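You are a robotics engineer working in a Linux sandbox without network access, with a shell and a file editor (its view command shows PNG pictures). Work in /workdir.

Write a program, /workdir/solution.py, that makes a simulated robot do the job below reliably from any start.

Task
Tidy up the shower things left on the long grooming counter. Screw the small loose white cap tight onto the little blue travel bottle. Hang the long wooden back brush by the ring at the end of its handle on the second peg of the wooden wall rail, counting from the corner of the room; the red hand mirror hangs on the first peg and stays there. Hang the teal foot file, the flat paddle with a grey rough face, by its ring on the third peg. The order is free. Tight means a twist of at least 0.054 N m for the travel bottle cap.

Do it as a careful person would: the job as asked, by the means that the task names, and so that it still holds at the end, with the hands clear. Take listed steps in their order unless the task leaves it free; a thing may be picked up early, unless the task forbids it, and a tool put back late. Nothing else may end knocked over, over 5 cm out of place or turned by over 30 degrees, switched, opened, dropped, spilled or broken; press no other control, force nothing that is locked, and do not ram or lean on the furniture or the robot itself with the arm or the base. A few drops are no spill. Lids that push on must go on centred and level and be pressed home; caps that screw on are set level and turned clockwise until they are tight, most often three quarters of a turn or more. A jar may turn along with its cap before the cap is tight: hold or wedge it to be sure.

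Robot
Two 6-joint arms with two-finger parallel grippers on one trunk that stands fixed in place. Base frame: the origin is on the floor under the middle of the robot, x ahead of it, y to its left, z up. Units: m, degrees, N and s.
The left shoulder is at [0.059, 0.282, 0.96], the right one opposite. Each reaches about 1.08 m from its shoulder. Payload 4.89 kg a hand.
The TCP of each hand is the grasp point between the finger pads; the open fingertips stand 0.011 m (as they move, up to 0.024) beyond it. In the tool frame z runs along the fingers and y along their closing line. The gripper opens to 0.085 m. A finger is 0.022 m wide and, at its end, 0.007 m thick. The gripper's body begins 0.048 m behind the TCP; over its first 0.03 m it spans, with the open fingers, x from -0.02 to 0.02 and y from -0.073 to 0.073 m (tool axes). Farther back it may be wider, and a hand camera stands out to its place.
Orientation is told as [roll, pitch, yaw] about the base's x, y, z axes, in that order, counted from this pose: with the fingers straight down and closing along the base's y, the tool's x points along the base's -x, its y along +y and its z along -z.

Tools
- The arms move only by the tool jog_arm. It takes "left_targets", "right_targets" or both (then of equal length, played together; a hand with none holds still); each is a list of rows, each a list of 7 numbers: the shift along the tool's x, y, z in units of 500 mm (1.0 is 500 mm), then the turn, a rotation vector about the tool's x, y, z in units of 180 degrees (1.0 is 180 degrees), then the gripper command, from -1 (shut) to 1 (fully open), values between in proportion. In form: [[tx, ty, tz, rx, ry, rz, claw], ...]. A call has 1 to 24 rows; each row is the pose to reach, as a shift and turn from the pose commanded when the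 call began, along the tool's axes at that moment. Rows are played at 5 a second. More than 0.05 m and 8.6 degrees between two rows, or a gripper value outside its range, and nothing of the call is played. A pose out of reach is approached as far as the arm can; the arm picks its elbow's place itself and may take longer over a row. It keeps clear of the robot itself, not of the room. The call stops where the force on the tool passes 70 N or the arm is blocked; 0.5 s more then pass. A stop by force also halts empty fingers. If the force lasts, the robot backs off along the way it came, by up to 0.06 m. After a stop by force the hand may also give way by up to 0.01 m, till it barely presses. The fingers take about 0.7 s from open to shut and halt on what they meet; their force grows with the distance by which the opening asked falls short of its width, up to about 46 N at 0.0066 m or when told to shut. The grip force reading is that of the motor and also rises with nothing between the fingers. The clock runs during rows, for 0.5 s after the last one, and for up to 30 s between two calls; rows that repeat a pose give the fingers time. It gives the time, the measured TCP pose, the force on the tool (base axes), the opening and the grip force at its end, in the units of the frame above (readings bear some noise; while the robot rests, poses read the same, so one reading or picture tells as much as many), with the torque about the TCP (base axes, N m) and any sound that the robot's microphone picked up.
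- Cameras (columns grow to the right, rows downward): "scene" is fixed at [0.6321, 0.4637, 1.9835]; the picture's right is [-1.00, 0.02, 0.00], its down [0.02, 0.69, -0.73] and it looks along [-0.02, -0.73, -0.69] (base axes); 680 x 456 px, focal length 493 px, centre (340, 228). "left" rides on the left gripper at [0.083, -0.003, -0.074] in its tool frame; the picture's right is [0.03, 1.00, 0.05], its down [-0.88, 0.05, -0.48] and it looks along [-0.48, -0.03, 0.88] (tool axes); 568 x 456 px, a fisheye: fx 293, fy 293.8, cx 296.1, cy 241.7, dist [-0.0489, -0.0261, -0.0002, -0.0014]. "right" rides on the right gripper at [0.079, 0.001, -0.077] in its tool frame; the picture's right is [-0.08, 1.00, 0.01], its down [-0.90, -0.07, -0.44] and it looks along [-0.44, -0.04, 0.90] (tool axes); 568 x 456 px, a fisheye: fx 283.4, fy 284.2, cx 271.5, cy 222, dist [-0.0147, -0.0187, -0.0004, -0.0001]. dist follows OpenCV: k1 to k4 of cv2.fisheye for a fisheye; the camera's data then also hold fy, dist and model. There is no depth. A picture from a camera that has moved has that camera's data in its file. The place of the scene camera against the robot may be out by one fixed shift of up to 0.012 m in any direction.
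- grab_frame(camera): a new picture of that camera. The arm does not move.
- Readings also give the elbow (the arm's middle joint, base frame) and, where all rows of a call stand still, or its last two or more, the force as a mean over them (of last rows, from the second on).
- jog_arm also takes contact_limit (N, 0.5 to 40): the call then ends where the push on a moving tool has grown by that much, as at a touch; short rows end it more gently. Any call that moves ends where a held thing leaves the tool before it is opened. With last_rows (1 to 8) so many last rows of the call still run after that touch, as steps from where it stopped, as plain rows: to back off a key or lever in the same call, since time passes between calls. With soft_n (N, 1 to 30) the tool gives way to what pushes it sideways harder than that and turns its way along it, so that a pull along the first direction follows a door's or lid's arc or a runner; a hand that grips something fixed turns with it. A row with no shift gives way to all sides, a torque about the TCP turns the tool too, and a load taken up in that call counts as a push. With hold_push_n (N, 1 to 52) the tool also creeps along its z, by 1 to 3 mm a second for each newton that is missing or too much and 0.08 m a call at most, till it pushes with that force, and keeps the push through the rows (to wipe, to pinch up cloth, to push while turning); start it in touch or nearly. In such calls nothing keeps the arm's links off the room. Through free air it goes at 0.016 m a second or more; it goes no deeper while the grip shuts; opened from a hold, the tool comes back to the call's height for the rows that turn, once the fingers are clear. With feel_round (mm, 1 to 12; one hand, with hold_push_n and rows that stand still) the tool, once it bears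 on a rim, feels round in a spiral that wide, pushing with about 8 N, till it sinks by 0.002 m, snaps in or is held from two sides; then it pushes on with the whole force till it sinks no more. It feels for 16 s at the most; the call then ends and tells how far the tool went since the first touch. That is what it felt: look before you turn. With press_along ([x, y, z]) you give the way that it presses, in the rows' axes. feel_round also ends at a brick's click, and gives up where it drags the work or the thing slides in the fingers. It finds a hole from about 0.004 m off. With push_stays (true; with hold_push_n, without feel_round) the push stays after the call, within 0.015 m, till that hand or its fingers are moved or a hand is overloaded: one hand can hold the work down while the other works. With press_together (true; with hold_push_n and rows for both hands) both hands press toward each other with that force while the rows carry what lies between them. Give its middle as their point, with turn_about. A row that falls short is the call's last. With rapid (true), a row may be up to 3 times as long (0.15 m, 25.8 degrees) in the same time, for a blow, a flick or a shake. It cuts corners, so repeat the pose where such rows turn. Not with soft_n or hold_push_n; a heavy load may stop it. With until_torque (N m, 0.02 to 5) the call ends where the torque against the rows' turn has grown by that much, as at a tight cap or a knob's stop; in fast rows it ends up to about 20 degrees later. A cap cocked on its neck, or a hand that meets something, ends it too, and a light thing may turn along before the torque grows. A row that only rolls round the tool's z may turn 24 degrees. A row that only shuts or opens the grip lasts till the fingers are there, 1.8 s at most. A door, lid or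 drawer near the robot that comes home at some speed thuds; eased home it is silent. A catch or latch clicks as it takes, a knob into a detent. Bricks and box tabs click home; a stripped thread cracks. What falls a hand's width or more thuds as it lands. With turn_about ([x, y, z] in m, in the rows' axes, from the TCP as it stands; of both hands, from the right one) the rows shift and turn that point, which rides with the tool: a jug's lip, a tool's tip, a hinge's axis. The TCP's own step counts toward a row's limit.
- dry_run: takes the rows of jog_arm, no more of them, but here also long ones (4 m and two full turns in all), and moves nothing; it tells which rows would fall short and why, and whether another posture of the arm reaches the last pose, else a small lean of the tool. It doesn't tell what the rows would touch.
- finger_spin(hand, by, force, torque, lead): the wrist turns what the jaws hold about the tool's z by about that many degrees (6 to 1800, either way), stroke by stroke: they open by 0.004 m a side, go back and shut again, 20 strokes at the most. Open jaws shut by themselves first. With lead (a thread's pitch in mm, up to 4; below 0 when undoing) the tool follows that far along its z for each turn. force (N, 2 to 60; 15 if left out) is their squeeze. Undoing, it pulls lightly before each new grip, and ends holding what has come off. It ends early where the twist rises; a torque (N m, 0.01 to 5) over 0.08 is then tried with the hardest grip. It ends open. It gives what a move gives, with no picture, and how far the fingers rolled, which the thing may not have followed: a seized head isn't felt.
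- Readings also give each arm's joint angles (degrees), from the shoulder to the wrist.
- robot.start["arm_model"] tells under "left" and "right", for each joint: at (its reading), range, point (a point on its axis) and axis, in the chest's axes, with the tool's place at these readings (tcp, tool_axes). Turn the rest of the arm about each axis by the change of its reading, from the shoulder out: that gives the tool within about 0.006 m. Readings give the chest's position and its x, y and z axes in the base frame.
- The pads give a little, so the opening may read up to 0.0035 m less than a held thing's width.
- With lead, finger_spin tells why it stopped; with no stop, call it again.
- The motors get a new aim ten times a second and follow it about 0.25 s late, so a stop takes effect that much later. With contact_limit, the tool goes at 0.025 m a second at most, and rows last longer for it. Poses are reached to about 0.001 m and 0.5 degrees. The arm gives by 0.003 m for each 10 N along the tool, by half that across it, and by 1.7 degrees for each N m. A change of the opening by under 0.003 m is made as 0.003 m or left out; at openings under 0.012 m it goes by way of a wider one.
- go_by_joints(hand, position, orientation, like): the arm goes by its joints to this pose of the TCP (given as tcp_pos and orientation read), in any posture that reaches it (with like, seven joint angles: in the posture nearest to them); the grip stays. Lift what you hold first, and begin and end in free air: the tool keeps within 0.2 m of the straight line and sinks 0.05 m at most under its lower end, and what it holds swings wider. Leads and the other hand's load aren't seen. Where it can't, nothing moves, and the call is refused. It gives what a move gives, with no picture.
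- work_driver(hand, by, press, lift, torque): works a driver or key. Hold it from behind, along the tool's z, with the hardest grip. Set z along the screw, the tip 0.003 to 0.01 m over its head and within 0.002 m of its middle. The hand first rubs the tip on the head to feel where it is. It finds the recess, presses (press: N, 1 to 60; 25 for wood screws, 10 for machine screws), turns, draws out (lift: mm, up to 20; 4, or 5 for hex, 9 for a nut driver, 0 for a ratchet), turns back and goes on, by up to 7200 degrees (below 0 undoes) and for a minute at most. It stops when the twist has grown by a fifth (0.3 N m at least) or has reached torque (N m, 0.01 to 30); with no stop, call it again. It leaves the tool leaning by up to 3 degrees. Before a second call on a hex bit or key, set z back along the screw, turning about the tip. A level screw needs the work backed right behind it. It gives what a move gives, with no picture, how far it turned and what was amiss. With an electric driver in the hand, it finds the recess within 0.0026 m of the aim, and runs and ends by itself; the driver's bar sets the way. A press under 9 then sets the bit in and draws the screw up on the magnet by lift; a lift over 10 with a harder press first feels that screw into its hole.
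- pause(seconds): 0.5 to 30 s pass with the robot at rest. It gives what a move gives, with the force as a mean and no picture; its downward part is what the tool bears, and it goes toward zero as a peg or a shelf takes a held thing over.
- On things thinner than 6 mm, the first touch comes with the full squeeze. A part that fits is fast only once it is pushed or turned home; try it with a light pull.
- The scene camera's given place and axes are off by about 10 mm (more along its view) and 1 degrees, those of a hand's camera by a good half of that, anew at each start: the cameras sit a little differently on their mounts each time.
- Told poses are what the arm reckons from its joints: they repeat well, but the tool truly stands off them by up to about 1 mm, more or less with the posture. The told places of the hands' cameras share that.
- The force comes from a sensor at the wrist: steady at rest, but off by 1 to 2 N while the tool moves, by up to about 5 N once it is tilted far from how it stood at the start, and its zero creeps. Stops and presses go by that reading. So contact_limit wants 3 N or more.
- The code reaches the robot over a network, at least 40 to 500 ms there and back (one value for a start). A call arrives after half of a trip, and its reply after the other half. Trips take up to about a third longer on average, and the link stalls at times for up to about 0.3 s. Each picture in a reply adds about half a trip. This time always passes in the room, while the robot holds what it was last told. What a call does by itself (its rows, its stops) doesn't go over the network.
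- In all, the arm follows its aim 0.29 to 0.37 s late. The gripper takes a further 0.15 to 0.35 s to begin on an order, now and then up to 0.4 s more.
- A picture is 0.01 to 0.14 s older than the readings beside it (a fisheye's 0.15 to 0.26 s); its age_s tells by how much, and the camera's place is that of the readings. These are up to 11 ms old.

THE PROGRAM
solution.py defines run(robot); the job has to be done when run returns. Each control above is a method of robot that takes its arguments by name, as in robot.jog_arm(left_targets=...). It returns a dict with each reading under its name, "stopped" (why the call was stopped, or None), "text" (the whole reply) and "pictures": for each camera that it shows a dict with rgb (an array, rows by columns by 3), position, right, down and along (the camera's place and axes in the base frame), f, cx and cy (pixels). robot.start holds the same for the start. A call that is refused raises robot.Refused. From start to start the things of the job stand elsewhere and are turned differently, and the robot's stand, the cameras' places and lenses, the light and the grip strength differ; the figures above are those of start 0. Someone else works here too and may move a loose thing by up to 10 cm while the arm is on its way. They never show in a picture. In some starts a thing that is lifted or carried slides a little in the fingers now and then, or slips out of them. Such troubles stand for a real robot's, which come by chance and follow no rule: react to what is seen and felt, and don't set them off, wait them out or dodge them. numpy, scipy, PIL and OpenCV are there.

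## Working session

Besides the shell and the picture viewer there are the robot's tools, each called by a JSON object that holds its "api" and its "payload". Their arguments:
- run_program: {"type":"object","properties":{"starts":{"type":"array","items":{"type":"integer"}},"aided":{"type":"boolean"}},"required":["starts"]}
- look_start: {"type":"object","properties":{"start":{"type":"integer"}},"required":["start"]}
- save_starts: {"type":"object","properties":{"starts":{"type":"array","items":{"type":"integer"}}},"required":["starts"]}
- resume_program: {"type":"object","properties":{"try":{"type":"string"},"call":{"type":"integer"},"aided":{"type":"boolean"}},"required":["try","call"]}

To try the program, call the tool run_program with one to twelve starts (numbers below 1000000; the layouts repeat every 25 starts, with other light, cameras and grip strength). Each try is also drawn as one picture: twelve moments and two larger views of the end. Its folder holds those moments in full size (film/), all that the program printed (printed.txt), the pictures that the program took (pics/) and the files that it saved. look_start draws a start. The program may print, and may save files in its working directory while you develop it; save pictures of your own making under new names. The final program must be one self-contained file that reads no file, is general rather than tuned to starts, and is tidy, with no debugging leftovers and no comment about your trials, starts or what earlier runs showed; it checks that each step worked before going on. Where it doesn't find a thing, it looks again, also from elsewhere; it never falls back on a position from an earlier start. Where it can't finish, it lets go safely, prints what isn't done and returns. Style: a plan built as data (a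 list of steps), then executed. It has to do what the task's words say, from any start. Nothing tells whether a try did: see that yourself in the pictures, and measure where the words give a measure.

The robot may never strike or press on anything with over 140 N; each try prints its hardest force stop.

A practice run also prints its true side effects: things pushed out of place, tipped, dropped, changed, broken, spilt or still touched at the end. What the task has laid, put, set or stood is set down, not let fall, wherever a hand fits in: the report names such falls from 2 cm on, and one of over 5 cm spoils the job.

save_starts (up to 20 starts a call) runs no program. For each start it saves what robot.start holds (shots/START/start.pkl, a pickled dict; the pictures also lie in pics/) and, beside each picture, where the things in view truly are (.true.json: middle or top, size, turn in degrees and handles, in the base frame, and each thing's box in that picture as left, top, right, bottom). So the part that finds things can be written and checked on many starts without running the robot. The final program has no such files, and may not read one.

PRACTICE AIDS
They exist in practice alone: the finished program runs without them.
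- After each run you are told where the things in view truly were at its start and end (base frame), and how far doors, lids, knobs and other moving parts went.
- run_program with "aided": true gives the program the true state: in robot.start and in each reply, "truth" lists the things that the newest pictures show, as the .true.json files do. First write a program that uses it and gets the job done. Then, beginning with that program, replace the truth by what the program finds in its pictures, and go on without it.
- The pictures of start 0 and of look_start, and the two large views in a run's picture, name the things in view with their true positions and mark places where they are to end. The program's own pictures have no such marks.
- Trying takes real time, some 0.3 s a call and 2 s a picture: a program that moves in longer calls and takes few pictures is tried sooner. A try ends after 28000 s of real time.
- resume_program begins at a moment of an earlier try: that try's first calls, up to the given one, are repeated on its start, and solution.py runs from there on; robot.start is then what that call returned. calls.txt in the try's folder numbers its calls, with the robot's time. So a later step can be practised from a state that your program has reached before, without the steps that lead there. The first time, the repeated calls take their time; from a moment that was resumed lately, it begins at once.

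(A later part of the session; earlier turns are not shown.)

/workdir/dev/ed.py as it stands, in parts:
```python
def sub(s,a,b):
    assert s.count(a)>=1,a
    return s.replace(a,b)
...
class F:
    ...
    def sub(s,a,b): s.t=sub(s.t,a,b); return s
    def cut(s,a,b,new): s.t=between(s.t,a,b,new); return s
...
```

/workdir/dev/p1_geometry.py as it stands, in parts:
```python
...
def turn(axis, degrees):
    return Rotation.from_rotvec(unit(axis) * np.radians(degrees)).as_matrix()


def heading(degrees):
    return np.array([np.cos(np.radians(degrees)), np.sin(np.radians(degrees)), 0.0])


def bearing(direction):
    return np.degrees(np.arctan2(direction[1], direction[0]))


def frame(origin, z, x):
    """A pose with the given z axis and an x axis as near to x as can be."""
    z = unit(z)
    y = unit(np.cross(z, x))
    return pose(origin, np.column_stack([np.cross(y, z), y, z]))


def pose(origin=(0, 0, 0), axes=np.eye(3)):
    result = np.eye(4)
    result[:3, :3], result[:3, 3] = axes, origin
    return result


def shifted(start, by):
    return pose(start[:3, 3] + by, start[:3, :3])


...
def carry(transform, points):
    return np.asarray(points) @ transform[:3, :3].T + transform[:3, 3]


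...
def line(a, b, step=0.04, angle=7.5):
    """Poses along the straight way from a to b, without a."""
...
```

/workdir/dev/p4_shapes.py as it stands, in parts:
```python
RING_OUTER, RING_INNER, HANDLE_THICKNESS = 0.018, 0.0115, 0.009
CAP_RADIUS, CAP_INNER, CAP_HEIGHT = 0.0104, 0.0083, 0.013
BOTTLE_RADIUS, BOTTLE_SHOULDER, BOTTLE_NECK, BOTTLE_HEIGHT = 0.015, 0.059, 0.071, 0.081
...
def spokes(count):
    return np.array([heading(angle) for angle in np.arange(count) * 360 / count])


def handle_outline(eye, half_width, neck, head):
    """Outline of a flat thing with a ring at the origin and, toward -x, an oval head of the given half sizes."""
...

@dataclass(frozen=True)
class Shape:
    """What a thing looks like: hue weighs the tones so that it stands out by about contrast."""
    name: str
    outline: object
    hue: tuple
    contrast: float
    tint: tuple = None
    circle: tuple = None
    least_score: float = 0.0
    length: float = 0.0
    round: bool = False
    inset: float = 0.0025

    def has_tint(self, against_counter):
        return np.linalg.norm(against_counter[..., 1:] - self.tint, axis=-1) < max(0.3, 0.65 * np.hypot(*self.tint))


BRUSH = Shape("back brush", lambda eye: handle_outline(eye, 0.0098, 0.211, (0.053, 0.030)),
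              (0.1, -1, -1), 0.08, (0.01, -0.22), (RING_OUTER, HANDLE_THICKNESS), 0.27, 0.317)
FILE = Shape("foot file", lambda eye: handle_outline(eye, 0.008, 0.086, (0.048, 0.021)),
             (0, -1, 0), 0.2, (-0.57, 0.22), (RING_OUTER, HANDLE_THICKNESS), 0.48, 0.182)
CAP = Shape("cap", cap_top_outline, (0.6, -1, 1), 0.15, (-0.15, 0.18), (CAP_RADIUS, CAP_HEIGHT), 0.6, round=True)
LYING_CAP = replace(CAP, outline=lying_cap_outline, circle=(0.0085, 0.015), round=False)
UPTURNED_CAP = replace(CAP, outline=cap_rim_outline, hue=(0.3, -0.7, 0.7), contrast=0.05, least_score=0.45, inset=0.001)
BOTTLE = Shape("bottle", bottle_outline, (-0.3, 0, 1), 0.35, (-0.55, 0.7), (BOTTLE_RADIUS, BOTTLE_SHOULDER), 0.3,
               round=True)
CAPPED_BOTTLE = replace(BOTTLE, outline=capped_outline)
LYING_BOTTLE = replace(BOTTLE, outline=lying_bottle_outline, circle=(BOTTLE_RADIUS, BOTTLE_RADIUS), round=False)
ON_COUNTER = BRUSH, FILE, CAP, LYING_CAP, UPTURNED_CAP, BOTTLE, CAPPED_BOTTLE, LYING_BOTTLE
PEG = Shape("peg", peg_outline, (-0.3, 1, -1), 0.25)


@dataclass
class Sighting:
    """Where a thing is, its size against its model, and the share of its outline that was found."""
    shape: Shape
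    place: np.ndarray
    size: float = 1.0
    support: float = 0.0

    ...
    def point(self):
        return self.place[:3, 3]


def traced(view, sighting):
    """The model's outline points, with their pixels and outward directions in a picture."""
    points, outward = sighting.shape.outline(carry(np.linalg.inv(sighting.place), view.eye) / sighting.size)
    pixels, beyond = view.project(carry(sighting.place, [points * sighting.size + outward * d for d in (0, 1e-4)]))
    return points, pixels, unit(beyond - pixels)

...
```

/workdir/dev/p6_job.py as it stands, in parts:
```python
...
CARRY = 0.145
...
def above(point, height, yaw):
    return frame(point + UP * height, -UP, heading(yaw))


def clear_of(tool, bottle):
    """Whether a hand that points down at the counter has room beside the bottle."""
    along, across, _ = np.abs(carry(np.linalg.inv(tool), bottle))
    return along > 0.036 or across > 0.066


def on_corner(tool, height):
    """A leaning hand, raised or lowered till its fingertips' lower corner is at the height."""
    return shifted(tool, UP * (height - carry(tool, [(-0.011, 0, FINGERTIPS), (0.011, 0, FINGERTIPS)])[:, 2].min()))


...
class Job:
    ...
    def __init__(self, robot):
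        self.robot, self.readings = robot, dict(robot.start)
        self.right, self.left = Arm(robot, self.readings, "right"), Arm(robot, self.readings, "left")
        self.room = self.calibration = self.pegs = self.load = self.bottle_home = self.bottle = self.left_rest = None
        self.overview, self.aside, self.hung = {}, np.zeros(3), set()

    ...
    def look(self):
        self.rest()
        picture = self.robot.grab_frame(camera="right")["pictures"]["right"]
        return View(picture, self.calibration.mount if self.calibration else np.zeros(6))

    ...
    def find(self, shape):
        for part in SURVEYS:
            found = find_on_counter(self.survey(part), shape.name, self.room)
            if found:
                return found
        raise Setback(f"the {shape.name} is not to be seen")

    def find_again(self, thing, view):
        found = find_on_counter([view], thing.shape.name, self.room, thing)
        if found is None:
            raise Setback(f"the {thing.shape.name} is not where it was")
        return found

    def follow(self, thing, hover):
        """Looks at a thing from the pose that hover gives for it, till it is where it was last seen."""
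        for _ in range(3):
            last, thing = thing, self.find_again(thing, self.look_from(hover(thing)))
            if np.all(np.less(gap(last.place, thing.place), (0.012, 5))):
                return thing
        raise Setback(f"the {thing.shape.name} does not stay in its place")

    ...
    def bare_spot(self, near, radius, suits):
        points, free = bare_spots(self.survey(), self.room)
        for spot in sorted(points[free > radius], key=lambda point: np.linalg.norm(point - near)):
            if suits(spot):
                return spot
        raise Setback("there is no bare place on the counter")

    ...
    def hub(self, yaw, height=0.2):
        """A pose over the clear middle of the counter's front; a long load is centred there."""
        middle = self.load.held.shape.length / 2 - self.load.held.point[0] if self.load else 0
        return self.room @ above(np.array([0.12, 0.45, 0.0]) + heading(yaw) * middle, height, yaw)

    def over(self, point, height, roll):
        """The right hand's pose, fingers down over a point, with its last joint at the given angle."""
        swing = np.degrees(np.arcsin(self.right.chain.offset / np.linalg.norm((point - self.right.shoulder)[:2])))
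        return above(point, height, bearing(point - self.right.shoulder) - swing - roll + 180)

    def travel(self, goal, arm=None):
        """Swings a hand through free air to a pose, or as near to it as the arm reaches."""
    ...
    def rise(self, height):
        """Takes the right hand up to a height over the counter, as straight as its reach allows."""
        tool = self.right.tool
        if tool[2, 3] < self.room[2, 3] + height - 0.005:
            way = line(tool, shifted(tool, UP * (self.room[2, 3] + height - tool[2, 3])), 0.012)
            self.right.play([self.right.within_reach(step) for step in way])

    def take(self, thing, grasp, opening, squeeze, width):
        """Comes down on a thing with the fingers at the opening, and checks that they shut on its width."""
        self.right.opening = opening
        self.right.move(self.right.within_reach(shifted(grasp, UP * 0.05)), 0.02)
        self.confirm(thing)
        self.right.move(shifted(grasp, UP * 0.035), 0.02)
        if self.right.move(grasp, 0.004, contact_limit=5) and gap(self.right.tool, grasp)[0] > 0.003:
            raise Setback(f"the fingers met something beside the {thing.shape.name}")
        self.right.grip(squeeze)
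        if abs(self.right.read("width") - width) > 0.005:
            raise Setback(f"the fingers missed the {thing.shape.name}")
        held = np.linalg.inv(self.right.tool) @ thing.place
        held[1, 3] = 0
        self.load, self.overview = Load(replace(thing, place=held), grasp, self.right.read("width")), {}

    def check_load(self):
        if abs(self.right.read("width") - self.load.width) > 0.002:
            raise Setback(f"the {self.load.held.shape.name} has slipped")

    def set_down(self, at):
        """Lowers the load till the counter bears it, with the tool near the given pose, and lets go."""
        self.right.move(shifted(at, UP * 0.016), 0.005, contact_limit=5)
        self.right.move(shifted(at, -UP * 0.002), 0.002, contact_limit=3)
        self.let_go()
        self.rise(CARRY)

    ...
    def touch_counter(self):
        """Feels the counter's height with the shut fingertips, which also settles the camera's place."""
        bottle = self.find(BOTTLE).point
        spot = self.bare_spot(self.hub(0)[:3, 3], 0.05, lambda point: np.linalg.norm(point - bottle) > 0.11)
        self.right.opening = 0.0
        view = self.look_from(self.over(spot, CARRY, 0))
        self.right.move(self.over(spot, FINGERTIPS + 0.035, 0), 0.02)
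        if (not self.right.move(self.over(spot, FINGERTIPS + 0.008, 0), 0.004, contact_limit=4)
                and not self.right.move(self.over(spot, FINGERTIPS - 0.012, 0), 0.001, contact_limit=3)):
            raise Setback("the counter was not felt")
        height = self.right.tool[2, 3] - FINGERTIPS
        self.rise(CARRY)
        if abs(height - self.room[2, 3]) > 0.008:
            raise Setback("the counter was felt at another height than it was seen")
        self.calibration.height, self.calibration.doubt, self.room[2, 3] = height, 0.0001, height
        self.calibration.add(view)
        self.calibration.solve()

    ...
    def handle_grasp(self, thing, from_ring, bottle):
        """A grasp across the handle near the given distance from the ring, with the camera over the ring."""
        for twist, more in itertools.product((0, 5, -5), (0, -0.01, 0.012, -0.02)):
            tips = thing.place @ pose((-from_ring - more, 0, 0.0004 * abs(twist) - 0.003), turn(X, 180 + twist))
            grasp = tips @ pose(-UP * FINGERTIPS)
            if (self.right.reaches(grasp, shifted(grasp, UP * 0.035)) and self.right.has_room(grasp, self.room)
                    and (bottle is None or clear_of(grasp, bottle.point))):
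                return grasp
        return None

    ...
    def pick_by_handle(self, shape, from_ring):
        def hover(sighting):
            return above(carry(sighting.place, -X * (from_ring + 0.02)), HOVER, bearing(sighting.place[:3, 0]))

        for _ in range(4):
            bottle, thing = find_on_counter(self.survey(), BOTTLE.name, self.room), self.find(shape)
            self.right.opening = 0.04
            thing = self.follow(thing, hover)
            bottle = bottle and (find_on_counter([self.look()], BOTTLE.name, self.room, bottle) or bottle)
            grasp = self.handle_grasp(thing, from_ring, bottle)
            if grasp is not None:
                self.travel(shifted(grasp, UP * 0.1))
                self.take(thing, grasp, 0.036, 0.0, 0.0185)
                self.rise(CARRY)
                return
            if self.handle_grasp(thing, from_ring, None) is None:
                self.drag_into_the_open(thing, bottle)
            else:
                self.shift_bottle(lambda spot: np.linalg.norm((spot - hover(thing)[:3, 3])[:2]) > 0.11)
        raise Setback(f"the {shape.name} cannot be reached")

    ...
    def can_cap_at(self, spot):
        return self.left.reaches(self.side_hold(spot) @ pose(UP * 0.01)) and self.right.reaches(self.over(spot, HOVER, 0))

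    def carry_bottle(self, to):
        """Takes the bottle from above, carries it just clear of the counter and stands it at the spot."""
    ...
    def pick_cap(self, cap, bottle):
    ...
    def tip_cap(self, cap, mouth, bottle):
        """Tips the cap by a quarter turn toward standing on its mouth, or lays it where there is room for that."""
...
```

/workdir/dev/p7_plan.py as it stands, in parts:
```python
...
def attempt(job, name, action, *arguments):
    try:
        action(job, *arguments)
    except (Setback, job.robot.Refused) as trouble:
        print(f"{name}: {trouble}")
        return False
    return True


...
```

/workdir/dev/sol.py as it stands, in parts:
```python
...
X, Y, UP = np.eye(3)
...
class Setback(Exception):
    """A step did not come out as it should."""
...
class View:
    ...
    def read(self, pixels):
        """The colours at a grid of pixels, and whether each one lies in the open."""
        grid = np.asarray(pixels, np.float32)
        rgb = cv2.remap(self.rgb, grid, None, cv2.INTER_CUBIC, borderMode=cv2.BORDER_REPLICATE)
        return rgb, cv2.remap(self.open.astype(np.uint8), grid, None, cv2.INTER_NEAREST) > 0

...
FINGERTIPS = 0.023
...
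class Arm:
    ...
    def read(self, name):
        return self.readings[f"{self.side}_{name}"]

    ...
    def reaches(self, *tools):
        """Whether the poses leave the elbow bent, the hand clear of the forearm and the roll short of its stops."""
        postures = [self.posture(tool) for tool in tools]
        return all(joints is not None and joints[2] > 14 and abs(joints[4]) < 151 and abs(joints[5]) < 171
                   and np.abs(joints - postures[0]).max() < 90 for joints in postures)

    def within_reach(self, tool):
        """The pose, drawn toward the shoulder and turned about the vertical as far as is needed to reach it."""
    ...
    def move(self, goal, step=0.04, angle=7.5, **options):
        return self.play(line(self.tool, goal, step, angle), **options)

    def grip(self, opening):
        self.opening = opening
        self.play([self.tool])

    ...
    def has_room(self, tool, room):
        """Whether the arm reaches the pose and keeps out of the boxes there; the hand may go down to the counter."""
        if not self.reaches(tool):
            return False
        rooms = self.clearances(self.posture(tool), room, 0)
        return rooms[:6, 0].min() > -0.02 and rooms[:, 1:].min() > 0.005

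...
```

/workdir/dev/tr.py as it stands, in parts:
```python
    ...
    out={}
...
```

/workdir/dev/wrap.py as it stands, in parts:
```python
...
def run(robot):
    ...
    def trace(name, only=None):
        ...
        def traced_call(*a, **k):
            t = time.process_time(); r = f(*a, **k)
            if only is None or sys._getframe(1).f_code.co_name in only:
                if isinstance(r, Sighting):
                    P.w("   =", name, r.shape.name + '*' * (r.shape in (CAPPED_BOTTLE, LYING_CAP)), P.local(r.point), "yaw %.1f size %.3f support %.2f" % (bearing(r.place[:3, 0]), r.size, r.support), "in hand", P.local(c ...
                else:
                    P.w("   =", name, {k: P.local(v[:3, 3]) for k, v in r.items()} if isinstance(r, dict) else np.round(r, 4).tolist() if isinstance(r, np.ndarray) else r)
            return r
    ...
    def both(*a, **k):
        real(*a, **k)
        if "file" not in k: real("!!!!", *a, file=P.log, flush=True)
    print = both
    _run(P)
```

```bash
cd /workdir/dev && sed -n 330,600p p6*.py; cat fake.py; cat x1.py
```

```text
            if self.right.reaches(*map(self.holding_at, way)):
                return way
        raise Setback("the peg is out of reach")

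    def thread(self, peg):
        """Passes the ring over the peg and lowers it; tells whether the peg bears it, and backs out if not."""
        self.measure_ring()
        before, past, home = map(self.holding_at, self.threading_way(peg))
        self.right.move(before, 0.015)
        self.right.play(line(before, past, 0.003) + line(past, home, 0.004), contact_limit=6)
        depth = -carry(np.linalg.inv(peg) @ self.right.tool, self.load.held.point)[1]
        level = self.right.tool
        if depth > 0.016 and self.right.move(shifted(level, -UP * 0.016), 0.0015, contact_limit=3):
            return True
        self.right.play(line(self.right.tool, level, 0.004) + line(level, before, 0.006))
        return False

    def leave_hanging(self, peg):
        """Opens the fingers, eases the handle between them to the plumb, and backs away."""
        tool = self.right.tool
        ring = tool @ self.load.held.place
        pivot, slant = pose(ring[:3, 3], peg[:3, :3]), np.degrees(np.arcsin(ring[:3, 0] @ peg[:3, 0]))
        eased = (pivot @ pose(axes=turn(UP, yaw) @ turn(Y, -slant * share)) @ np.linalg.inv(pivot) @ tool
                 for share, yaw in itertools.product(np.linspace(1, 0, 11), (0, 4, 8)))
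        self.let_go()
        self.right.move(next(filter(self.right.reaches, eased), tool), 0.004, 3)
        self.right.move(self.right.within_reach(self.right.tool @ pose(-UP * 0.1)), 0.012)

    def look_at_rail(self, peg):
        return self.look_from(peg @ looking_at_wall(np.array([-0.12, 0.16, 0.02]), 40, 10))

    def hang(self, shape, from_ring, number):
        peg = self.pegs[number]
        if number in self.hung and any(hangs_on(self.look_at_rail(peg), peg) for _ in range(2)):
            return
        self.hung.discard(number)
        self.pick_by_handle(shape, from_ring)
        self.travel(self.hub(180, 0.16))
        self.travel(self.hub(-90))
        self.measure_ring()
        before = self.holding_at(self.threading_way(peg)[0])
        self.travel(shifted(before, peg[:3, :3] @ (-0.05, 0.08, 0)))
        self.right.move(before, 0.02)
        if not any(self.thread(peg @ pose(0.003 * nudge)) for nudge in (0 * X, 0 * X, X, -X, UP, -UP)):
            raise Setback(f"the {shape.name} did not go onto its peg")
        self.hung.add(number)
        self.leave_hanging(peg)
        if not any(hangs_on(self.look(), peg) for _ in range(3)):
            raise Setback(f"the {shape.name} is not to be seen on its peg")

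    # Moving the bottle

    def side_hold(self, spot):
        """The left hand's pose round a bottle that stands at the spot."""
        along = unit(heading(bearing(spot - self.left.shoulder)) - UP * 0.325)
        return frame(spot + UP * 0.043 - along * 0.01, along, UP)

    def can_cap_at(self, spot):
        return self.left.reaches(self.side_hold(spot) @ pose(UP * 0.01)) and self.right.reaches(self.over(spot, HOVER, 0))

    def carry_bottle(self, to):
        """Takes the bottle from above, carries it just clear of the counter and stands it at the spot."""
        self.right.opening = 0.046
        bottle = self.follow(self.find(BOTTLE), lambda seen: self.over(seen.point, CARRY, 0))
        way = (to - bottle.point) * (1, 1, 0)
        grasps = (self.over(bottle.point, 0.05, 0) @ pose(axes=turn(Y, -lean)) @ pose(-UP * 0.013)
                  for lean in range(0, 25, 4))
        grasp = next((g for g in grasps if self.right.reaches(shifted(g, UP * 0.06), shifted(g, way + UP * 0.06))), None)
        if grasp is None:
            raise Setback("the bottle is out of reach")
        self.take(bottle, grasp, 0.046, 2 * BOTTLE_RADIUS * bottle.size - 0.004, 2 * BOTTLE_RADIUS)
        if self.bottle_home is None:
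            self.bottle_home = bottle.point
        self.right.move(shifted(grasp, UP * 0.016), 0.006)
        if self.right.move(shifted(grasp, way + UP * 0.016), 0.005, contact_limit=5):
            raise Setback("the bottle met something on its way")
        self.check_load()
        self.set_down(shifted(grasp, way))
        self.find_again(replace(bottle, place=pose(to)), self.look())

    def shift_bottle(self, suits):
        self.carry_bottle(self.bare_spot(self.find(BOTTLE).point, 0.04, lambda at: suits(at) and self.can_cap_at(at)))

    def bring_bottle_within_reach(self):
        if not self.can_cap_at(self.find(BOTTLE).point):
            self.shift_bottle(lambda spot: self.can_cap_at(spot + 0.02 * heading(bearing(spot))))

    def put_bottle_back(self):
        if self.bottle_home is not None:
            self.carry_bottle(self.bottle_home)

    # Capping

    def inspect_cap(self):
        """Measures the cap from two opposite sides; gives its sighting and the way that its open end faces."""
        cap = self.find(CAP)
        self.right.opening = 0.036
        cap = self.follow(cap, lambda seen: self.over(seen.point, HOVER, 60))
        yaw = bearing((self.right.tool if cap.shape.round else cap.place)[:3, 0])
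        views = [self.look_from(above(cap.point, HOVER, yaw + half) @ pose(X * (0 if cap.shape.round else 0.06)))
                 for half in (0, 180)]
        cap = best_fit(views, [cap], (0.01, 0.01, 0.003, 0, 0, 0 if cap.shape.round else 8, 0.03))
        if cap.support < 0.6:
            raise Setback("the cap is not where it was")
        if cap.shape.round:
            hollow = np.mean([hollowness(view, cap.place @ pose(UP * CAP_HEIGHT)) for view in views])
            mouth = UP if hollow > 0.05 else -UP
        else:
            ends = [hollowness(view, cap.place @ frame(UP * CAP_RADIUS + end * CAP_HEIGHT / 2, end, UP))
                    for view, end in zip(views, (X, -X))]
            mouth = cap.place[:3, 0] * np.sign(ends[0] - ends[1])
        cap.place[2, 3] = self.room[2, 3]
        return cap, mouth

    def pick_cap(self, cap, bottle):
        if cap.shape.round:
            grasps = [self.over(cap.point, FINGERTIPS + 0.002, roll) for roll in range(-120, 90, 15)]
        else:
            grasps = [above(cap.point, FINGERTIPS + 0.002, bearing(cap.place[:3, 0]) + by) for by in (180, 0, 90, 270)]
        grasp = next((g for g in grasps if clear_of(g, bottle.point) and self.right.reaches(g)), None)
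        if grasp is None:
            self.shift_bottle(lambda spot: np.linalg.norm(spot - cap.point) > 0.08)
            raise Setback("the bottle stood too near the cap")
        self.travel(shifted(grasp, UP * 0.1))
        self.take(cap, grasp, 0.036, 0.0, 2 * CAP_RADIUS)
        self.rise(CARRY)
        self.check_load()

    def tipping_way(self, shape, spot, toward, bottle):
        """The hand's poses before and after it tips the cap's top toward a direction; None if it has no room."""
        low = spot + np.outer(np.linspace(-0.18, 0.18, 13), toward)
        if np.linalg.norm(low - bottle.point, axis=1).min() < 0.09 or np.max((low - self.room[:3, 3]) @ self.room[:3, 0]) > 0.24:
            return None
        for camera, lean in ((toward, -53), (-toward, -37)):
            hand = frame(toward * (0.0065 if shape.round else 0.0015) + UP * (FINGERTIPS - 0.0025), -UP, camera)
            way = [on_corner(pose(spot, turn(np.cross(UP, toward), lean + by)) @ hand, spot[2] + gap_left)
                   for by, gap_left in ((0, 0.0015), (90, 0.0035))]
            if all(self.right.reaches(shifted(tool, UP * 0.1)) and self.right.has_room(tool, self.room)
                   for tool in [way[0]] + line(*way)):
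                return way
        return None

    def tip_cap(self, cap, mouth, bottle):
        """Tips the cap by a quarter turn toward standing on its mouth, or lays it where there is room for that."""
        def any_way(spot, directions):
            return next(((toward, way) for toward in directions
                         if (way := self.tipping_way(cap.shape, spot, toward, bottle))), None)

        here = any_way(cap.point, spokes(12) if cap.shape.round else [mouth])
        if here:
            before, after = here[1]
            self.travel(shifted(before, UP * 0.1))
            self.take(cap, before, 0.036, 0.0, 2 * CAP_RADIUS)
            self.right.move(shifted(before, UP * 0.02), 0.01)
            self.right.move(shifted(after, UP * 0.02), angle=5)
            self.set_down(after)
        else:
            spot = self.bare_spot(self.hub(0)[:3, 3], 0.05, lambda point: any_way(point, spokes(12)))
            way = turn(UP, 0 if cap.shape.round else bearing(any_way(spot, spokes(12))[0]) - bearing(mouth))
            self.pick_cap(cap, bottle)
            to = pose(spot, way) @ shifted(self.load.taken_at, -cap.point)
            self.travel(shifted(to, UP * 0.1))
            self.set_down(self.right.within_reach(to))

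    def hold_bottle(self, bottle):
        """Puts the left hand round the bottle, with the right one watching from above."""
        bottle = self.follow(bottle, lambda seen: self.over(seen.point, CARRY, -130) @ pose(-X * 0.01))
        if not self.can_cap_at(bottle.point):
            raise Setback("the bottle is out of reach")
        hold = self.side_hold(bottle.point)
        self.travel(shifted(hold, UP * 0.05) @ pose(-UP * 0.1), self.left)
        self.left.move(hold @ pose(-UP * 0.06), 0.02)
        self.confirm(bottle)
        if self.left.move(hold, 0.005, contact_limit=6):
            raise Setback("the left hand met something on its way to the bottle")
        self.left.grip(2 * BOTTLE_RADIUS * bottle.size - 0.004)
        view = self.look()
        view.open[:] = True
        held = fit([view], replace(bottle, shape=between_fingers(bottle.shape)), (0.003, 0.003, 0, 0, 0, 0, 0))
        if self.left.read("width") < self.left.opening + 0.0015 or held.support < 0.4:
            raise Setback("the left hand missed the bottle")
        self.bottle = held

    def release_bottle(self):
        self.bottle = None
        if self.left_rest is not None and gap(self.left.tool, self.left_rest)[0] > 0.02:
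            self.left.grip(0.05)
            self.left.move(self.left.tool @ pose(-UP * 0.07), 0.01)
            self.left.move(shifted(self.left.tool, UP * 0.08))
            self.left.swing(self.left.posture(self.left_rest))

    def on_neck(self, height, roll):
        return self.over(self.bottle.point, BOTTLE_HEIGHT * self.bottle.size + height, roll)

    def screw(self, degrees, angle, **options):
        return self.right.move(self.right.tool @ pose(UP * PITCH * degrees / 360, turn(UP, degrees)),
                               angle=angle, **options)

    def start_thread(self):
        """Feels the cap onto the neck and turns it; tells whether it then stands a light pull."""
        self.check_load()
        over = self.on_neck(0.036, ROLL_STOP) @ pose(-self.load.held.point * (1, 1, 0))
        self.right.move(over, 0.01)
        if not self.right.move(shifted(over, -UP * 0.022), 0.001, contact_limit=3):
            raise Setback("the bottle's neck was not felt")
        self.right.play([self.right.tool] * 3, hold_push_n=6, feel_round=4)
        self.screw(110, 8, hold_push_n=6)
        low = self.right.tool
        engaged = self.right.move(shifted(low, UP * (over[2, 3] - low[2, 3])), 0.0008, contact_limit=5)
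        if engaged:
            self.bottle.place[:2, 3] = low[:2, 3]
        return engaged

    def put_cap_on(self, bottle):
        for _ in range(6):
            cap, mouth = self.inspect_cap()
            if mouth[2] < -0.5:
                break
            self.tip_cap(cap, mouth, bottle)
        else:
            raise Setback("the cap does not come to stand on its mouth")
        self.pick_cap(cap, bottle)
        self.hold_bottle(bottle)
        if not any(self.start_thread() for _ in range(3)):
            raise Setback("the cap did not take the thread")
        self.let_go()

    def twist(self):
        """The torque against clockwise turning, as a mean of some readings at rest."""
        readings = []
        for _ in range(3):
            self.rest()
            readings.append(self.right.read("moment")[2])
        return np.mean(readings)

    def tighten_cap(self):
        for _ in range(8):
            self.right.move(self.on_neck(0.016, ROLL_STOP), 0.005)
            self.right.grip(0.0)
            if abs(self.right.read("width") - 2 * CAP_RADIUS) > 0.004:
                raise Setback("the cap is not on the bottle")
            idle = self.twist()
            if self.screw(46, 2, until_torque=0.1) or self.screw(46, 2, until_torque=0.1):
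                for _ in range(12):
                    self.screw(1.5, 1.5)
                    if self.right.read("moment")[2] - idle > 2.5 * TIGHT and self.twist() - idle > 2 * TIGHT:
                        return
            self.right.grip(0.032)
        raise Setback("the cap did not get tight")

    def close_bottle(self):
        self.bring_bottle_within_reach()
        bottle = self.find(BOTTLE)
        if bottle.shape is CAPPED_BOTTLE:
            self.right.opening = 0.036
            self.hold_bottle(bottle)
            self.right.move(self.on_neck(0.04, ROLL_STOP))
        else:
            self.put_cap_on(bottle)
        self.tighten_cap()
        self.let_go()
        self.rise(CARRY)
        bottle = replace(bottle, place=self.bottle.place)
        self.release_bottle()
        if self.find_again(bottle, self.look()).shape is not CAPPED_BOTTLE:
            raise Setback("the cap is not to be seen on the bottle")
# kinematic test of sol.py with a fake robot and true sightings
import sys,pickle,numpy as np, sol as M
from sol import *
import tr
np.set_printoptions(precision=3,suppress=True,linewidth=200)
class Fake:
    class Refused(Exception): pass
    def __init__(s,k,mod=None):
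        s.start=pickle.load(open(f'/workdir/shots/{k}/start.pkl','rb')); T=tr.truth(k); s.room=tr.room_of(T); s.st=dict(s.start); s.st['text']=''
        z0=s.room[2,3]; s.at={}
        for sh,key in ((BRUSH,'back brush'),(FILE,'foot file'),(BOTTLE,'shampoo bottle')):
            t=tr.get(T,key); c=np.array(t['centre']); c[2]=z0; u=-heading(t['yaw'])
            s.at[sh.name]=frame(c+u*(t['size'][0]/2-0.018)+UP*0.0045,UP,u) if sh.length else pose(c)
        s.at['cap']=pose(carry(s.room,(0.085,0.565,0))); s.ch={d:Chain(s.start,d) for d in ('left','right')}; s.worst={}; s.held=None; s.q5=0; s.apart=9; s.calls=0; s.capped=False
        if mod: mod(s)
    def tool(s,d): return pose(s.st[d+'_tcp_pos'],Rotation.from_euler('xyz',s.st[d+'_orientation'],degrees=True).as_matrix()@FINGERS_DOWN)
    def put(s,d,T,q):
        s.st[d+'_tcp_pos']=T[:3,3]; s.st[d+'_orientation']=Rotation.from_matrix(T[:3,:3]@FINGERS_DOWN.T).as_euler('xyz',degrees=True); s.st[d+'_joint angles']=np.insert(q,2,0)
    def pts(s,d):
        b=s.ch[d].bones(np.delete(s.st[d+'_joint angles'],2)); P=[b[0]+0.138*b[4],b[1]+0.138*b[4],b[1],b[2],b[2]+0.134*b[4],b[3],b[3]+0.12*b[5]]
        return np.vstack([np.linspace(p,q,5) for p,q in zip(P,P[1:])])
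    def jog_arm(s,**kw):
        s.st['stopped']=None; s.calls+=1; s.capped|='feel_round' in kw
        for d in ('left','right'):
            if d+'_targets' not in kw: continue
            rows=kw[d+'_targets']; T0=last=s.tool(d); assert 1<=len(rows)<=24
            if kw.get('contact_limit')==3 or kw.get('contact_limit')==5 and rows[-1][2]<-0.005 and s.held and s.held[0]=='cap' or 'until_torque' in kw:
                rows=rows[:max(1,int(len(rows)*0.4))]; s.st['stopped']='asked'
            for r in rows:
                T=T0@pose(np.array(r[:3])*0.5,Rotation.from_rotvec(np.array(r[3:6])*np.pi).as_matrix()); q0=np.delete(s.st[d+'_joint angles'],2); q=s.ch[d].inverse(T,np.sign(q0[4]))
                g=gap(last,T); assert g[0]<0.048 and g[1]<8.3 and -1<=r[6]<=1,(g,r); last=T
                assert q is not None and np.abs(q-q0).max()<35,(q,q0)
                s.put(d,T,q); s.q5=max(s.q5,abs(q[4])); s.apart=min(s.apart,np.linalg.norm(s.pts('left')[:,None]-s.pts('right'),axis=2).min())
                c=getattr(s.job,d).clearances(q,s.room,0)[:6]
                for i,n in enumerate(KEEP_OUT): s.worst[n[:4]]=round(float(min(s.worst.get(n[:4],9),c[:,i].min())),3)
            w=(rows[-1][6]+1)*0.0425
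            if d=='right' and s.held: s.at[s.held[0]]=T@s.held[1]
            if d=='right': s.held=None
            for n,W in (('back brush',0.02),('foot file',0.017),('cap',0.0207),('bottle',0.03)):
                p=carry(np.linalg.inv(s.at[n]),T[:3,3])
                if w<W and ((abs(p[1])<0.01 and -0.11<p[0]<0 and abs(p[2])<0.03) if n[1] in 'ao' and ' ' in n else np.hypot(*p[:2])<0.015 and p[2]<(0.075 if n=='bottle' else 0.035)):
                    w=W
                    if d=='right': s.held=n,np.linalg.inv(T)@s.at[n]
            if not s.held: s.at['bottle']=pose([*s.at['bottle'][:2,3],s.room[2,3]])
            s.st[d+'_width']=w; s.st['t']+=0.2*len(rows)+0.9; s.st['right_moment']=[0,0,0.2 if len(rows)==1 and rows[0][5]>0.003 else 0]
        return dict(s.st)
    def go_by_joints(s,hand,position,orientation,like):
        q=np.delete(like,2); s.put(hand,s.ch[hand].forward(q),q); return dict(s.st)
    def pause(s,seconds): s.st['t']+=seconds+0.9; return dict(s.st)
    def grab_frame(s,camera): s.st['t']+=0.6; return s.start
def trial(k,mod=None,verbose=True):
    F=Fake(k,mod); out=[]
    M.View=lambda *a:type('V',(),dict(open=np.zeros(1))); M.counter_height=lambda *a:0; M.find_room=lambda *a:F.room.copy()
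    class Cal:
        def __init__(s,r): s.mount=np.zeros(6); s.height=r[2,3]
        add=solve=lambda *a:None
    M.Calibration=Cal
    M.find_on_counter=lambda v,sh,room,near=None:Sighting([x for x in ON_COUNTER if x.name==sh][-1 if F.capped else 0],F.at[sh].copy(),1,1)
    M.fit=lambda v,g,*a:Sighting(g.shape,F.at[g.shape.name].copy(),1,1); M.best_fit=lambda v,g,*a:M.fit(v,g[0])
    M.find_rail=lambda *a:np.array([0.275,0.015,0.481]); M.hollowness=lambda *a:0; M.hangs_on=lambda *a:True
    M.find_pegs=lambda *a:{2:F.room@pose((0.33,0.0825,0.481)),3:F.room@pose((0.2205,0.0825,0.481))}
    def bare(v,room):
        P=lattice(room,(0,0.42),(0.1,0.9),0.004); L=carry(np.linalg.inv(room),P); d=np.minimum(L[...,0],0.26-L[...,0])
        for n,T in F.at.items():
            for x in np.arange(0,{'back brush':0.3,'foot file':0.17}.get(n,0)+0.001,0.02): d=np.minimum(d,np.linalg.norm(P-carry(T,-X*x),axis=2)-0.02)
        return P,d
    M.bare_spots=bare
    class J(Job):
        def __init__(s,r): super().__init__(r); F.job=s
        def threading_way(s,peg):
            w=super().threading_way(peg); s.att=ATT[-1]; return w
        def leave_hanging(s,peg):
            T=s.right.tool; super().leave_hanging(peg); out.append(f'{len(out)}{s.att} turn {gap(T,s.right.tool)[1]:.0f}')
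        def carry_bottle(s,to): out.append('carry %.3f'%np.linalg.norm(to-F.at['bottle'][:3,3])); super().carry_bottle(to)
    ATT=[]
    M.ring_on=lambda peg,d,*a:(ATT.append(tuple(map(float,a))),ring_on(peg,d,*a))[1]
    M.Job=J; M.print=lambda *a:out.append(' '.join(a))
    M.run(F)
    if verbose: print(k,'t %.0f'%F.st['t'],F.calls,'q5 %.0f apart %.2f'%(F.q5,F.apart),list(F.worst.values()),list(dict.fromkeys(out)))
    return F,out
if __name__=='__main__':
    for k in map(int,sys.argv[1:]) if sys.argv[1:] else range(14): trial(k)


def _tumble(job):
    bottle = job.find(BOTTLE)
    for k in range(7):
        cap, mouth = job.inspect_cap()
        print("cap", cap.shape.round, mouth.round(2))
        if k and mouth[2] < -0.5: return
        _tumble.up = getattr(_tumble, "up", False) or mouth[2] > 0.5
        job.tip_cap(cap, mouth if _tumble.up else -mouth, bottle)
PLAN.insert(7, Step("tumble", _tumble, tries=2))
```

```bash
cd /workdir/dev && cat ed.py && cp p*.py bak/ && ls ../runs | tail -30
```

```text
def sub(s,a,b):
    assert s.count(a)>=1,a
    return s.replace(a,b)
def between(s,a,b,new):
    i=s.index(a); j=s.index(b,i+1) if b else len(s)
    return s[:i]+new+s[j:]
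class F:
    def __init__(s,n): s.n=n; s.t=open(n).read()
    def sub(s,a,b): s.t=sub(s.t,a,b); return s
    def cut(s,a,b,new): s.t=between(s.t,a,b,new); return s
    def __enter__(s): return s
    def __exit__(s,e,*a):
        if e is None: open(s.n,'w').write(s.t)
013_start4
013_start5
013_start6
013_start8
013_start9
014_start0
015_start0
016_start0
017_start0
018_start0
018_start3
019_start1
019_start12
019_start2
019_start5
020_start10
020_start11
020_start13
020_start25
020_start3
020_start30
020_start37
020_start4
020_start6
020_start7
020_start8
020_start9
021_start10
021_start13
021_start8
```

```bash
cd /workdir/dev && cat > e_a.py <<'P'
from ed import F
with F('p4_shapes.py') as f:
    f.cut('@dataclass(frozen=True)\nclass Shape:', '@dataclass\nclass Sighting', '''@dataclass(frozen=True)
class Shape:
    """What a thing looks like and how it is gripped.

    hue weighs the tones so that the thing stands out by about contrast, and tint is its redness and blueness against
    the counter. circle gives the radius and height of a round part by which it is sought.
    """
    name: str
    outline: object
    hue: tuple
    contrast: float
    tint: tuple = None
    circle: tuple = None
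    least_score: float = 0.0
    inset: float = 0.0025
    length: float = 0.0
    width: float = 0.0185
    round: bool = False
    thin_walled: bool = False

    @property
    def opening(self):
        return max(self.width + 0.016, 0.036)

    def has_tint(self, against_counter):
        return np.linalg.norm(against_counter[..., 1:] - self.tint, axis=-1) < max(0.3, 0.65 * np.hypot(*self.tint))


BRUSH = Shape("back brush", lambda eye: handle_outline(eye, 0.0098, 0.211, (0.053, 0.030)), (0.1, -1, -1), 0.08,
              tint=(0.01, -0.22), circle=(RING_OUTER, HANDLE_THICKNESS), least_score=0.27, length=0.317)
FILE = Shape("foot file", lambda eye: handle_outline(eye, 0.008, 0.086, (0.048, 0.021)), (0, -1, 0), 0.2,
             tint=(-0.57, 0.22), circle=(RING_OUTER, HANDLE_THICKNESS), least_score=0.48, length=0.182)
CAP = Shape("cap", cap_top_outline, (0.6, -1, 1), 0.15, tint=(-0.15, 0.18), circle=(CAP_RADIUS, CAP_HEIGHT),
            least_score=0.6, width=2 * CAP_RADIUS, round=True)
LYING_CAP = replace(CAP, outline=lying_cap_outline, circle=(0.0085, 0.015), round=False)
UPTURNED_CAP = replace(CAP, outline=cap_rim_outline, hue=(0.3, -0.7, 0.7), contrast=0.05, least_score=0.45, inset=0.001)
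BOTTLE = Shape("bottle", bottle_outline, (-0.3, 0, 1), 0.35, tint=(-0.55, 0.7), circle=(BOTTLE_RADIUS, BOTTLE_SHOULDER),
               least_score=0.3, width=2 * BOTTLE_RADIUS, round=True, thin_walled=True)
CAPPED_BOTTLE = replace(BOTTLE, outline=capped_outline)
LYING_BOTTLE = replace(BOTTLE, outline=lying_bottle_outline, circle=(BOTTLE_RADIUS, BOTTLE_RADIUS), round=False)
ON_COUNTER = BRUSH, FILE, CAP, LYING_CAP, UPTURNED_CAP, BOTTLE, CAPPED_BOTTLE, LYING_BOTTLE
PEG = Shape("peg", peg_outline, (-0.3, 1, -1), 0.25)


''')
    f.sub('''        return self.place[:3, 3]

''', '''        return self.place[:3, 3]

    @property
    def squeeze(self):
        """The opening to ask for in order to hold the thing."""
        return self.shape.width * self.size - 0.004 if self.shape.thin_walled else 0.0

''')
with F('p6_job.py') as f:
    f.cut('def clear_of', 'def on_corner', '''def clear_of(tool, bottle):
    """Whether a hand that points down at the counter has room beside the bottle, if one was sighted."""
    return bottle is None or np.any(np.abs(carry(np.linalg.inv(tool), bottle.point)[:2]) > (0.036, 0.066))


''')
    f.sub('self.overview, self.aside, self.hung = {}, np.zeros(3), set()', 'self.overview, self.aside, self.hung, self.bottle_moved = {}, np.zeros(3), set(), False')
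    f.cut('    def take(', '        self.right.move(self.right.within_reach(shifted(grasp, UP * 0.05))', '''    def take(self, thing, grasp):
        """Comes down on a thing, and checks that the fingers shut on its width."""
        self.right.opening = thing.shape.opening
''')
    f.sub('self.right.grip(squeeze)', 'self.right.grip(thing.squeeze)')
    f.sub('self.right.read("width") - width)', 'self.right.read("width") - thing.shape.width)')
    f.sub('bottle = self.find(BOTTLE).point\n', 'bottle = self.find_bottle().point\n')
    f.sub('and (bottle is None or clear_of(grasp, bottle.point))', 'and clear_of(grasp, bottle)')
    f.sub('self.take(thing, grasp, 0.036, 0.0, 0.0185)', 'self.take(thing, grasp)')
    f.cut('    # Moving the bottle', '    def side_hold', '''    # Small things

    def pick_from_above(self, thing, bottle):
        if thing.shape.round:
            grasps = [self.over(thing.point, FINGERTIPS + 0.002, roll) for roll in range(-120, 90, 15)]
        else:
            grasps = [above(thing.point, FINGERTIPS + 0.002, bearing(thing.place[:3, 0]) + by) for by in (180, 0)]
        grasps = [grasp for grasp in grasps if self.right.has_room(grasp, self.room)]
        if not grasps:
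            raise Setback(f"the {thing.shape.name} cannot be reached")
        grasp = next((grasp for grasp in grasps if clear_of(grasp, bottle)), None)
        if grasp is None:
            self.shift_bottle(lambda spot: np.linalg.norm(spot - thing.point) > 0.08)
            raise Setback(f"the bottle stood too near the {thing.shape.name}")
        self.travel(shifted(grasp, UP * 0.1))
        self.take(thing, grasp)
        self.rise(CARRY)
        self.check_load()

    def tipping_way(self, shape, spot, toward, bottle):
        """The hand's poses before and after it tips a thing over its edge toward a direction; None without room."""
        swept = spot + np.outer(np.linspace(-0.18, 0.18, 13), toward)
        if (bottle and np.linalg.norm(swept - bottle.point, axis=1).min() < 0.09
                or carry(np.linalg.inv(self.room), swept)[:, 0].max() > 0.24):
            return None
        ahead, axis = toward * (0.0065 if shape.round else 0.0015), np.cross(UP, toward)
        edge = spot + toward * (BOTTLE_HEIGHT / 2 if shape is LYING_BOTTLE else 0)
        for camera, lean in ((toward, -53), (-toward, -37)):
            hand = frame(ahead + UP * (FINGERTIPS - 0.0025), -UP, camera)
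            before = on_corner(pose(spot, turn(axis, lean)) @ hand, spot[2] + 0.0015)
            tipped = pose(edge, turn(axis, 90)) @ shifted(before, -edge)
            after = max(tipped, on_corner(tipped, spot[2] + 0.0035), key=lambda tool: tool[2, 3])
            if all(self.right.reaches(shifted(tool, UP * 0.1)) and self.right.has_room(tool, self.room)
                   for tool in [before] + line(before, after)):
                return before, after
        return None

    def tip(self, thing, toward, bottle=None):
        """Tips a thing by a quarter turn, a round one any way; where there is no room, lays it where there is."""
        def any_way(spot, directions):
            return next(((direction, way) for direction in directions
                         if (way := self.tipping_way(thing.shape, spot, direction, bottle))), None)

        here = any_way(thing.point, spokes(12) if thing.shape.round else [toward])
        if here:
            before, after = here[1]
            self.travel(shifted(before, UP * 0.1))
            self.take(thing, before)
            self.right.move(shifted(before, UP * 0.02), 0.01)
            self.right.move(shifted(after, UP * 0.02), angle=5)
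            self.set_down(after)
        else:
            spot = self.bare_spot(self.hub(0)[:3, 3], 0.05, lambda point: any_way(point, spokes(12)))
            way = turn(UP, 0 if thing.shape.round else bearing(any_way(spot, spokes(12))[0]) - bearing(toward))
            self.pick_from_above(thing, bottle)
            to = pose(spot, way) @ shifted(self.load.taken_at, -thing.point)
            self.travel(shifted(to, UP * 0.1))
            self.set_down(self.right.within_reach(to))

    # Moving the bottle

    def find_bottle(self):
        """The bottle's sighting; its home is where it last stood before it was moved or fell."""
        bottle = self.find(BOTTLE)
        self.bottle_moved |= bottle.shape is LYING_BOTTLE
        if self.bottle_home is None or not self.bottle_moved:
            self.bottle_home = bottle.point
        return bottle

    def upright_bottle(self):
        for _ in range(4):
            bottle = self.find_bottle()
            if bottle.shape is LYING_BOTTLE:
                bottle = self.follow(bottle, lambda seen: self.over(seen.point, CARRY, 0))
            if bottle.shape is not LYING_BOTTLE:
                return bottle
            self.tip(bottle, bottle.place[:3, 0])
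        raise Setback("the bottle does not come to stand")

''')
    f.sub('''        self.right.opening = 0.046
        bottle = self.follow(self.find(BOTTLE), lambda''', '''        bottle = self.follow(self.upright_bottle(), lambda''')
    f.sub('''        self.take(bottle, grasp, 0.046, 2 * BOTTLE_RADIUS * bottle.size - 0.004, 2 * BOTTLE_RADIUS)
        if self.bottle_home is None:
            self.bottle_home = bottle.point
''', '''        self.take(bottle, grasp)
        self.bottle_moved = True
''')
    f.cut('        self.find_again(replace(bottle, place=pose(to))', '    # Capping', '''        if self.find_again(replace(bottle, place=pose(to)), self.look()).shape is LYING_BOTTLE:
            raise Setback("the bottle has fallen over")

    def shift_bottle(self, suits):
        near = self.upright_bottle().point
        self.carry_bottle(self.bare_spot(near, 0.04, lambda spot: suits(spot) and self.can_cap_at(spot)))

    def bring_bottle_within_reach(self):
        if not self.can_cap_at(self.upright_bottle().point):
            self.shift_bottle(lambda spot: self.can_cap_at(spot + 0.02 * heading(bearing(spot))))

    def put_bottle_back(self):
        if self.bottle_moved and np.linalg.norm(self.upright_bottle().point - self.bottle_home) > 0.02:
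            self.carry_bottle(self.bottle_home)

''')
    f.sub('''        """Looks at a thing from the pose that hover gives for it, till it is where it was last seen."""
''', '''        """Looks at a thing from the pose that hover gives for it, till it is where it was last seen."""
        if not self.load:
            self.right.opening = thing.shape.opening
''')
    f.sub('''            self.right.opening = 0.04
            thing = self.follow''', '''            thing = self.follow''')
    f.sub('''        cap = self.find(CAP)
        self.right.opening = 0.036
        cap = self.follow(cap, lambda''', '''        cap = self.follow(self.find(CAP), lambda''')
    f.cut('        if cap.shape.round:\n            hollow =', '        else:\n            ends', '''        if cap.shape.round:
            mouth = UP if cap.shape is UPTURNED_CAP else -UP
''')
    f.cut('    def pick_cap', '    def hold_bottle', '')
    f.sub('self.left.grip(2 * BOTTLE_RADIUS * bottle.size - 0.004)', 'self.left.grip(bottle.squeeze)')
    f.sub('''        if not self.can_cap_at(bottle.point):
            raise Setback("the bottle is out of reach")
        hold''', '''        if bottle.shape is LYING_BOTTLE or not self.can_cap_at(bottle.point):
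            raise Setback("the bottle does not stand within reach")
        hold''')
    f.sub('self.tip_cap(', 'self.tip(').sub('self.pick_cap(', 'self.pick_from_above(')
    f.sub('''        bottle = self.find(BOTTLE)
        if bottle.shape is CAPPED_BOTTLE:
            self.right.opening = 0.036
''', '''        bottle = self.upright_bottle()
        if bottle.shape is CAPPED_BOTTLE:
''')
with F('p7_plan.py') as f:
    f.sub('except (Setback, job.robot.Refused) as', 'except (Setback, job.robot.Refused, ValueError, IndexError, cv2.error) as')
with F('fake.py') as f:
    f.sub("[-1 if F.capped else 0]", "[1 if F.capped and sh=='bottle' else 0]")
with F('x1.py') as f:
    f.sub('tip_cap','tip')
with F('wrap.py') as f:
    f.sub("r.shape.name + '*' * (r.shape in (CAPPED_BOTTLE, LYING_CAP))", "next((n for n, v in globals().items() if v is r.shape), r.shape.name)")
    f.sub('''        if "file" not in k: real("!!!!", *a, file=P.log, flush=True)''', '''        if "file" not in k:
            real("!!!!", *a, file=P.log, flush=True)
            if sys.exc_info()[0] not in (None, Setback): real("BUG", file=sys.stdout); real(traceback.format_exc(), file=P.log, flush=True)''')
P
python3 e_a.py && ./mk.sh && time python3 fake.py 0 3
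```

```text
0 t 332 94 q5 150 apart 0.18 [-0.024, 0.055, -0.005, 0.158, 0.067] ['0(27.0, 8.0, 0.0) turn 5', '1(27.0, 8.0, 0.0) turn 5', 'All done.']
3 t 436 126 q5 150 apart 0.18 [-0.024, 0.078, -0.003, 0.129, 0.078] ['0(31.5, 8.0, 0.0) turn 5', '1(31.5, 8.0, 0.0) turn 5', 'carry 0.066', 'All done.']
real	0m5.082s
user	0m5.152s
sys	0m0.048s
```

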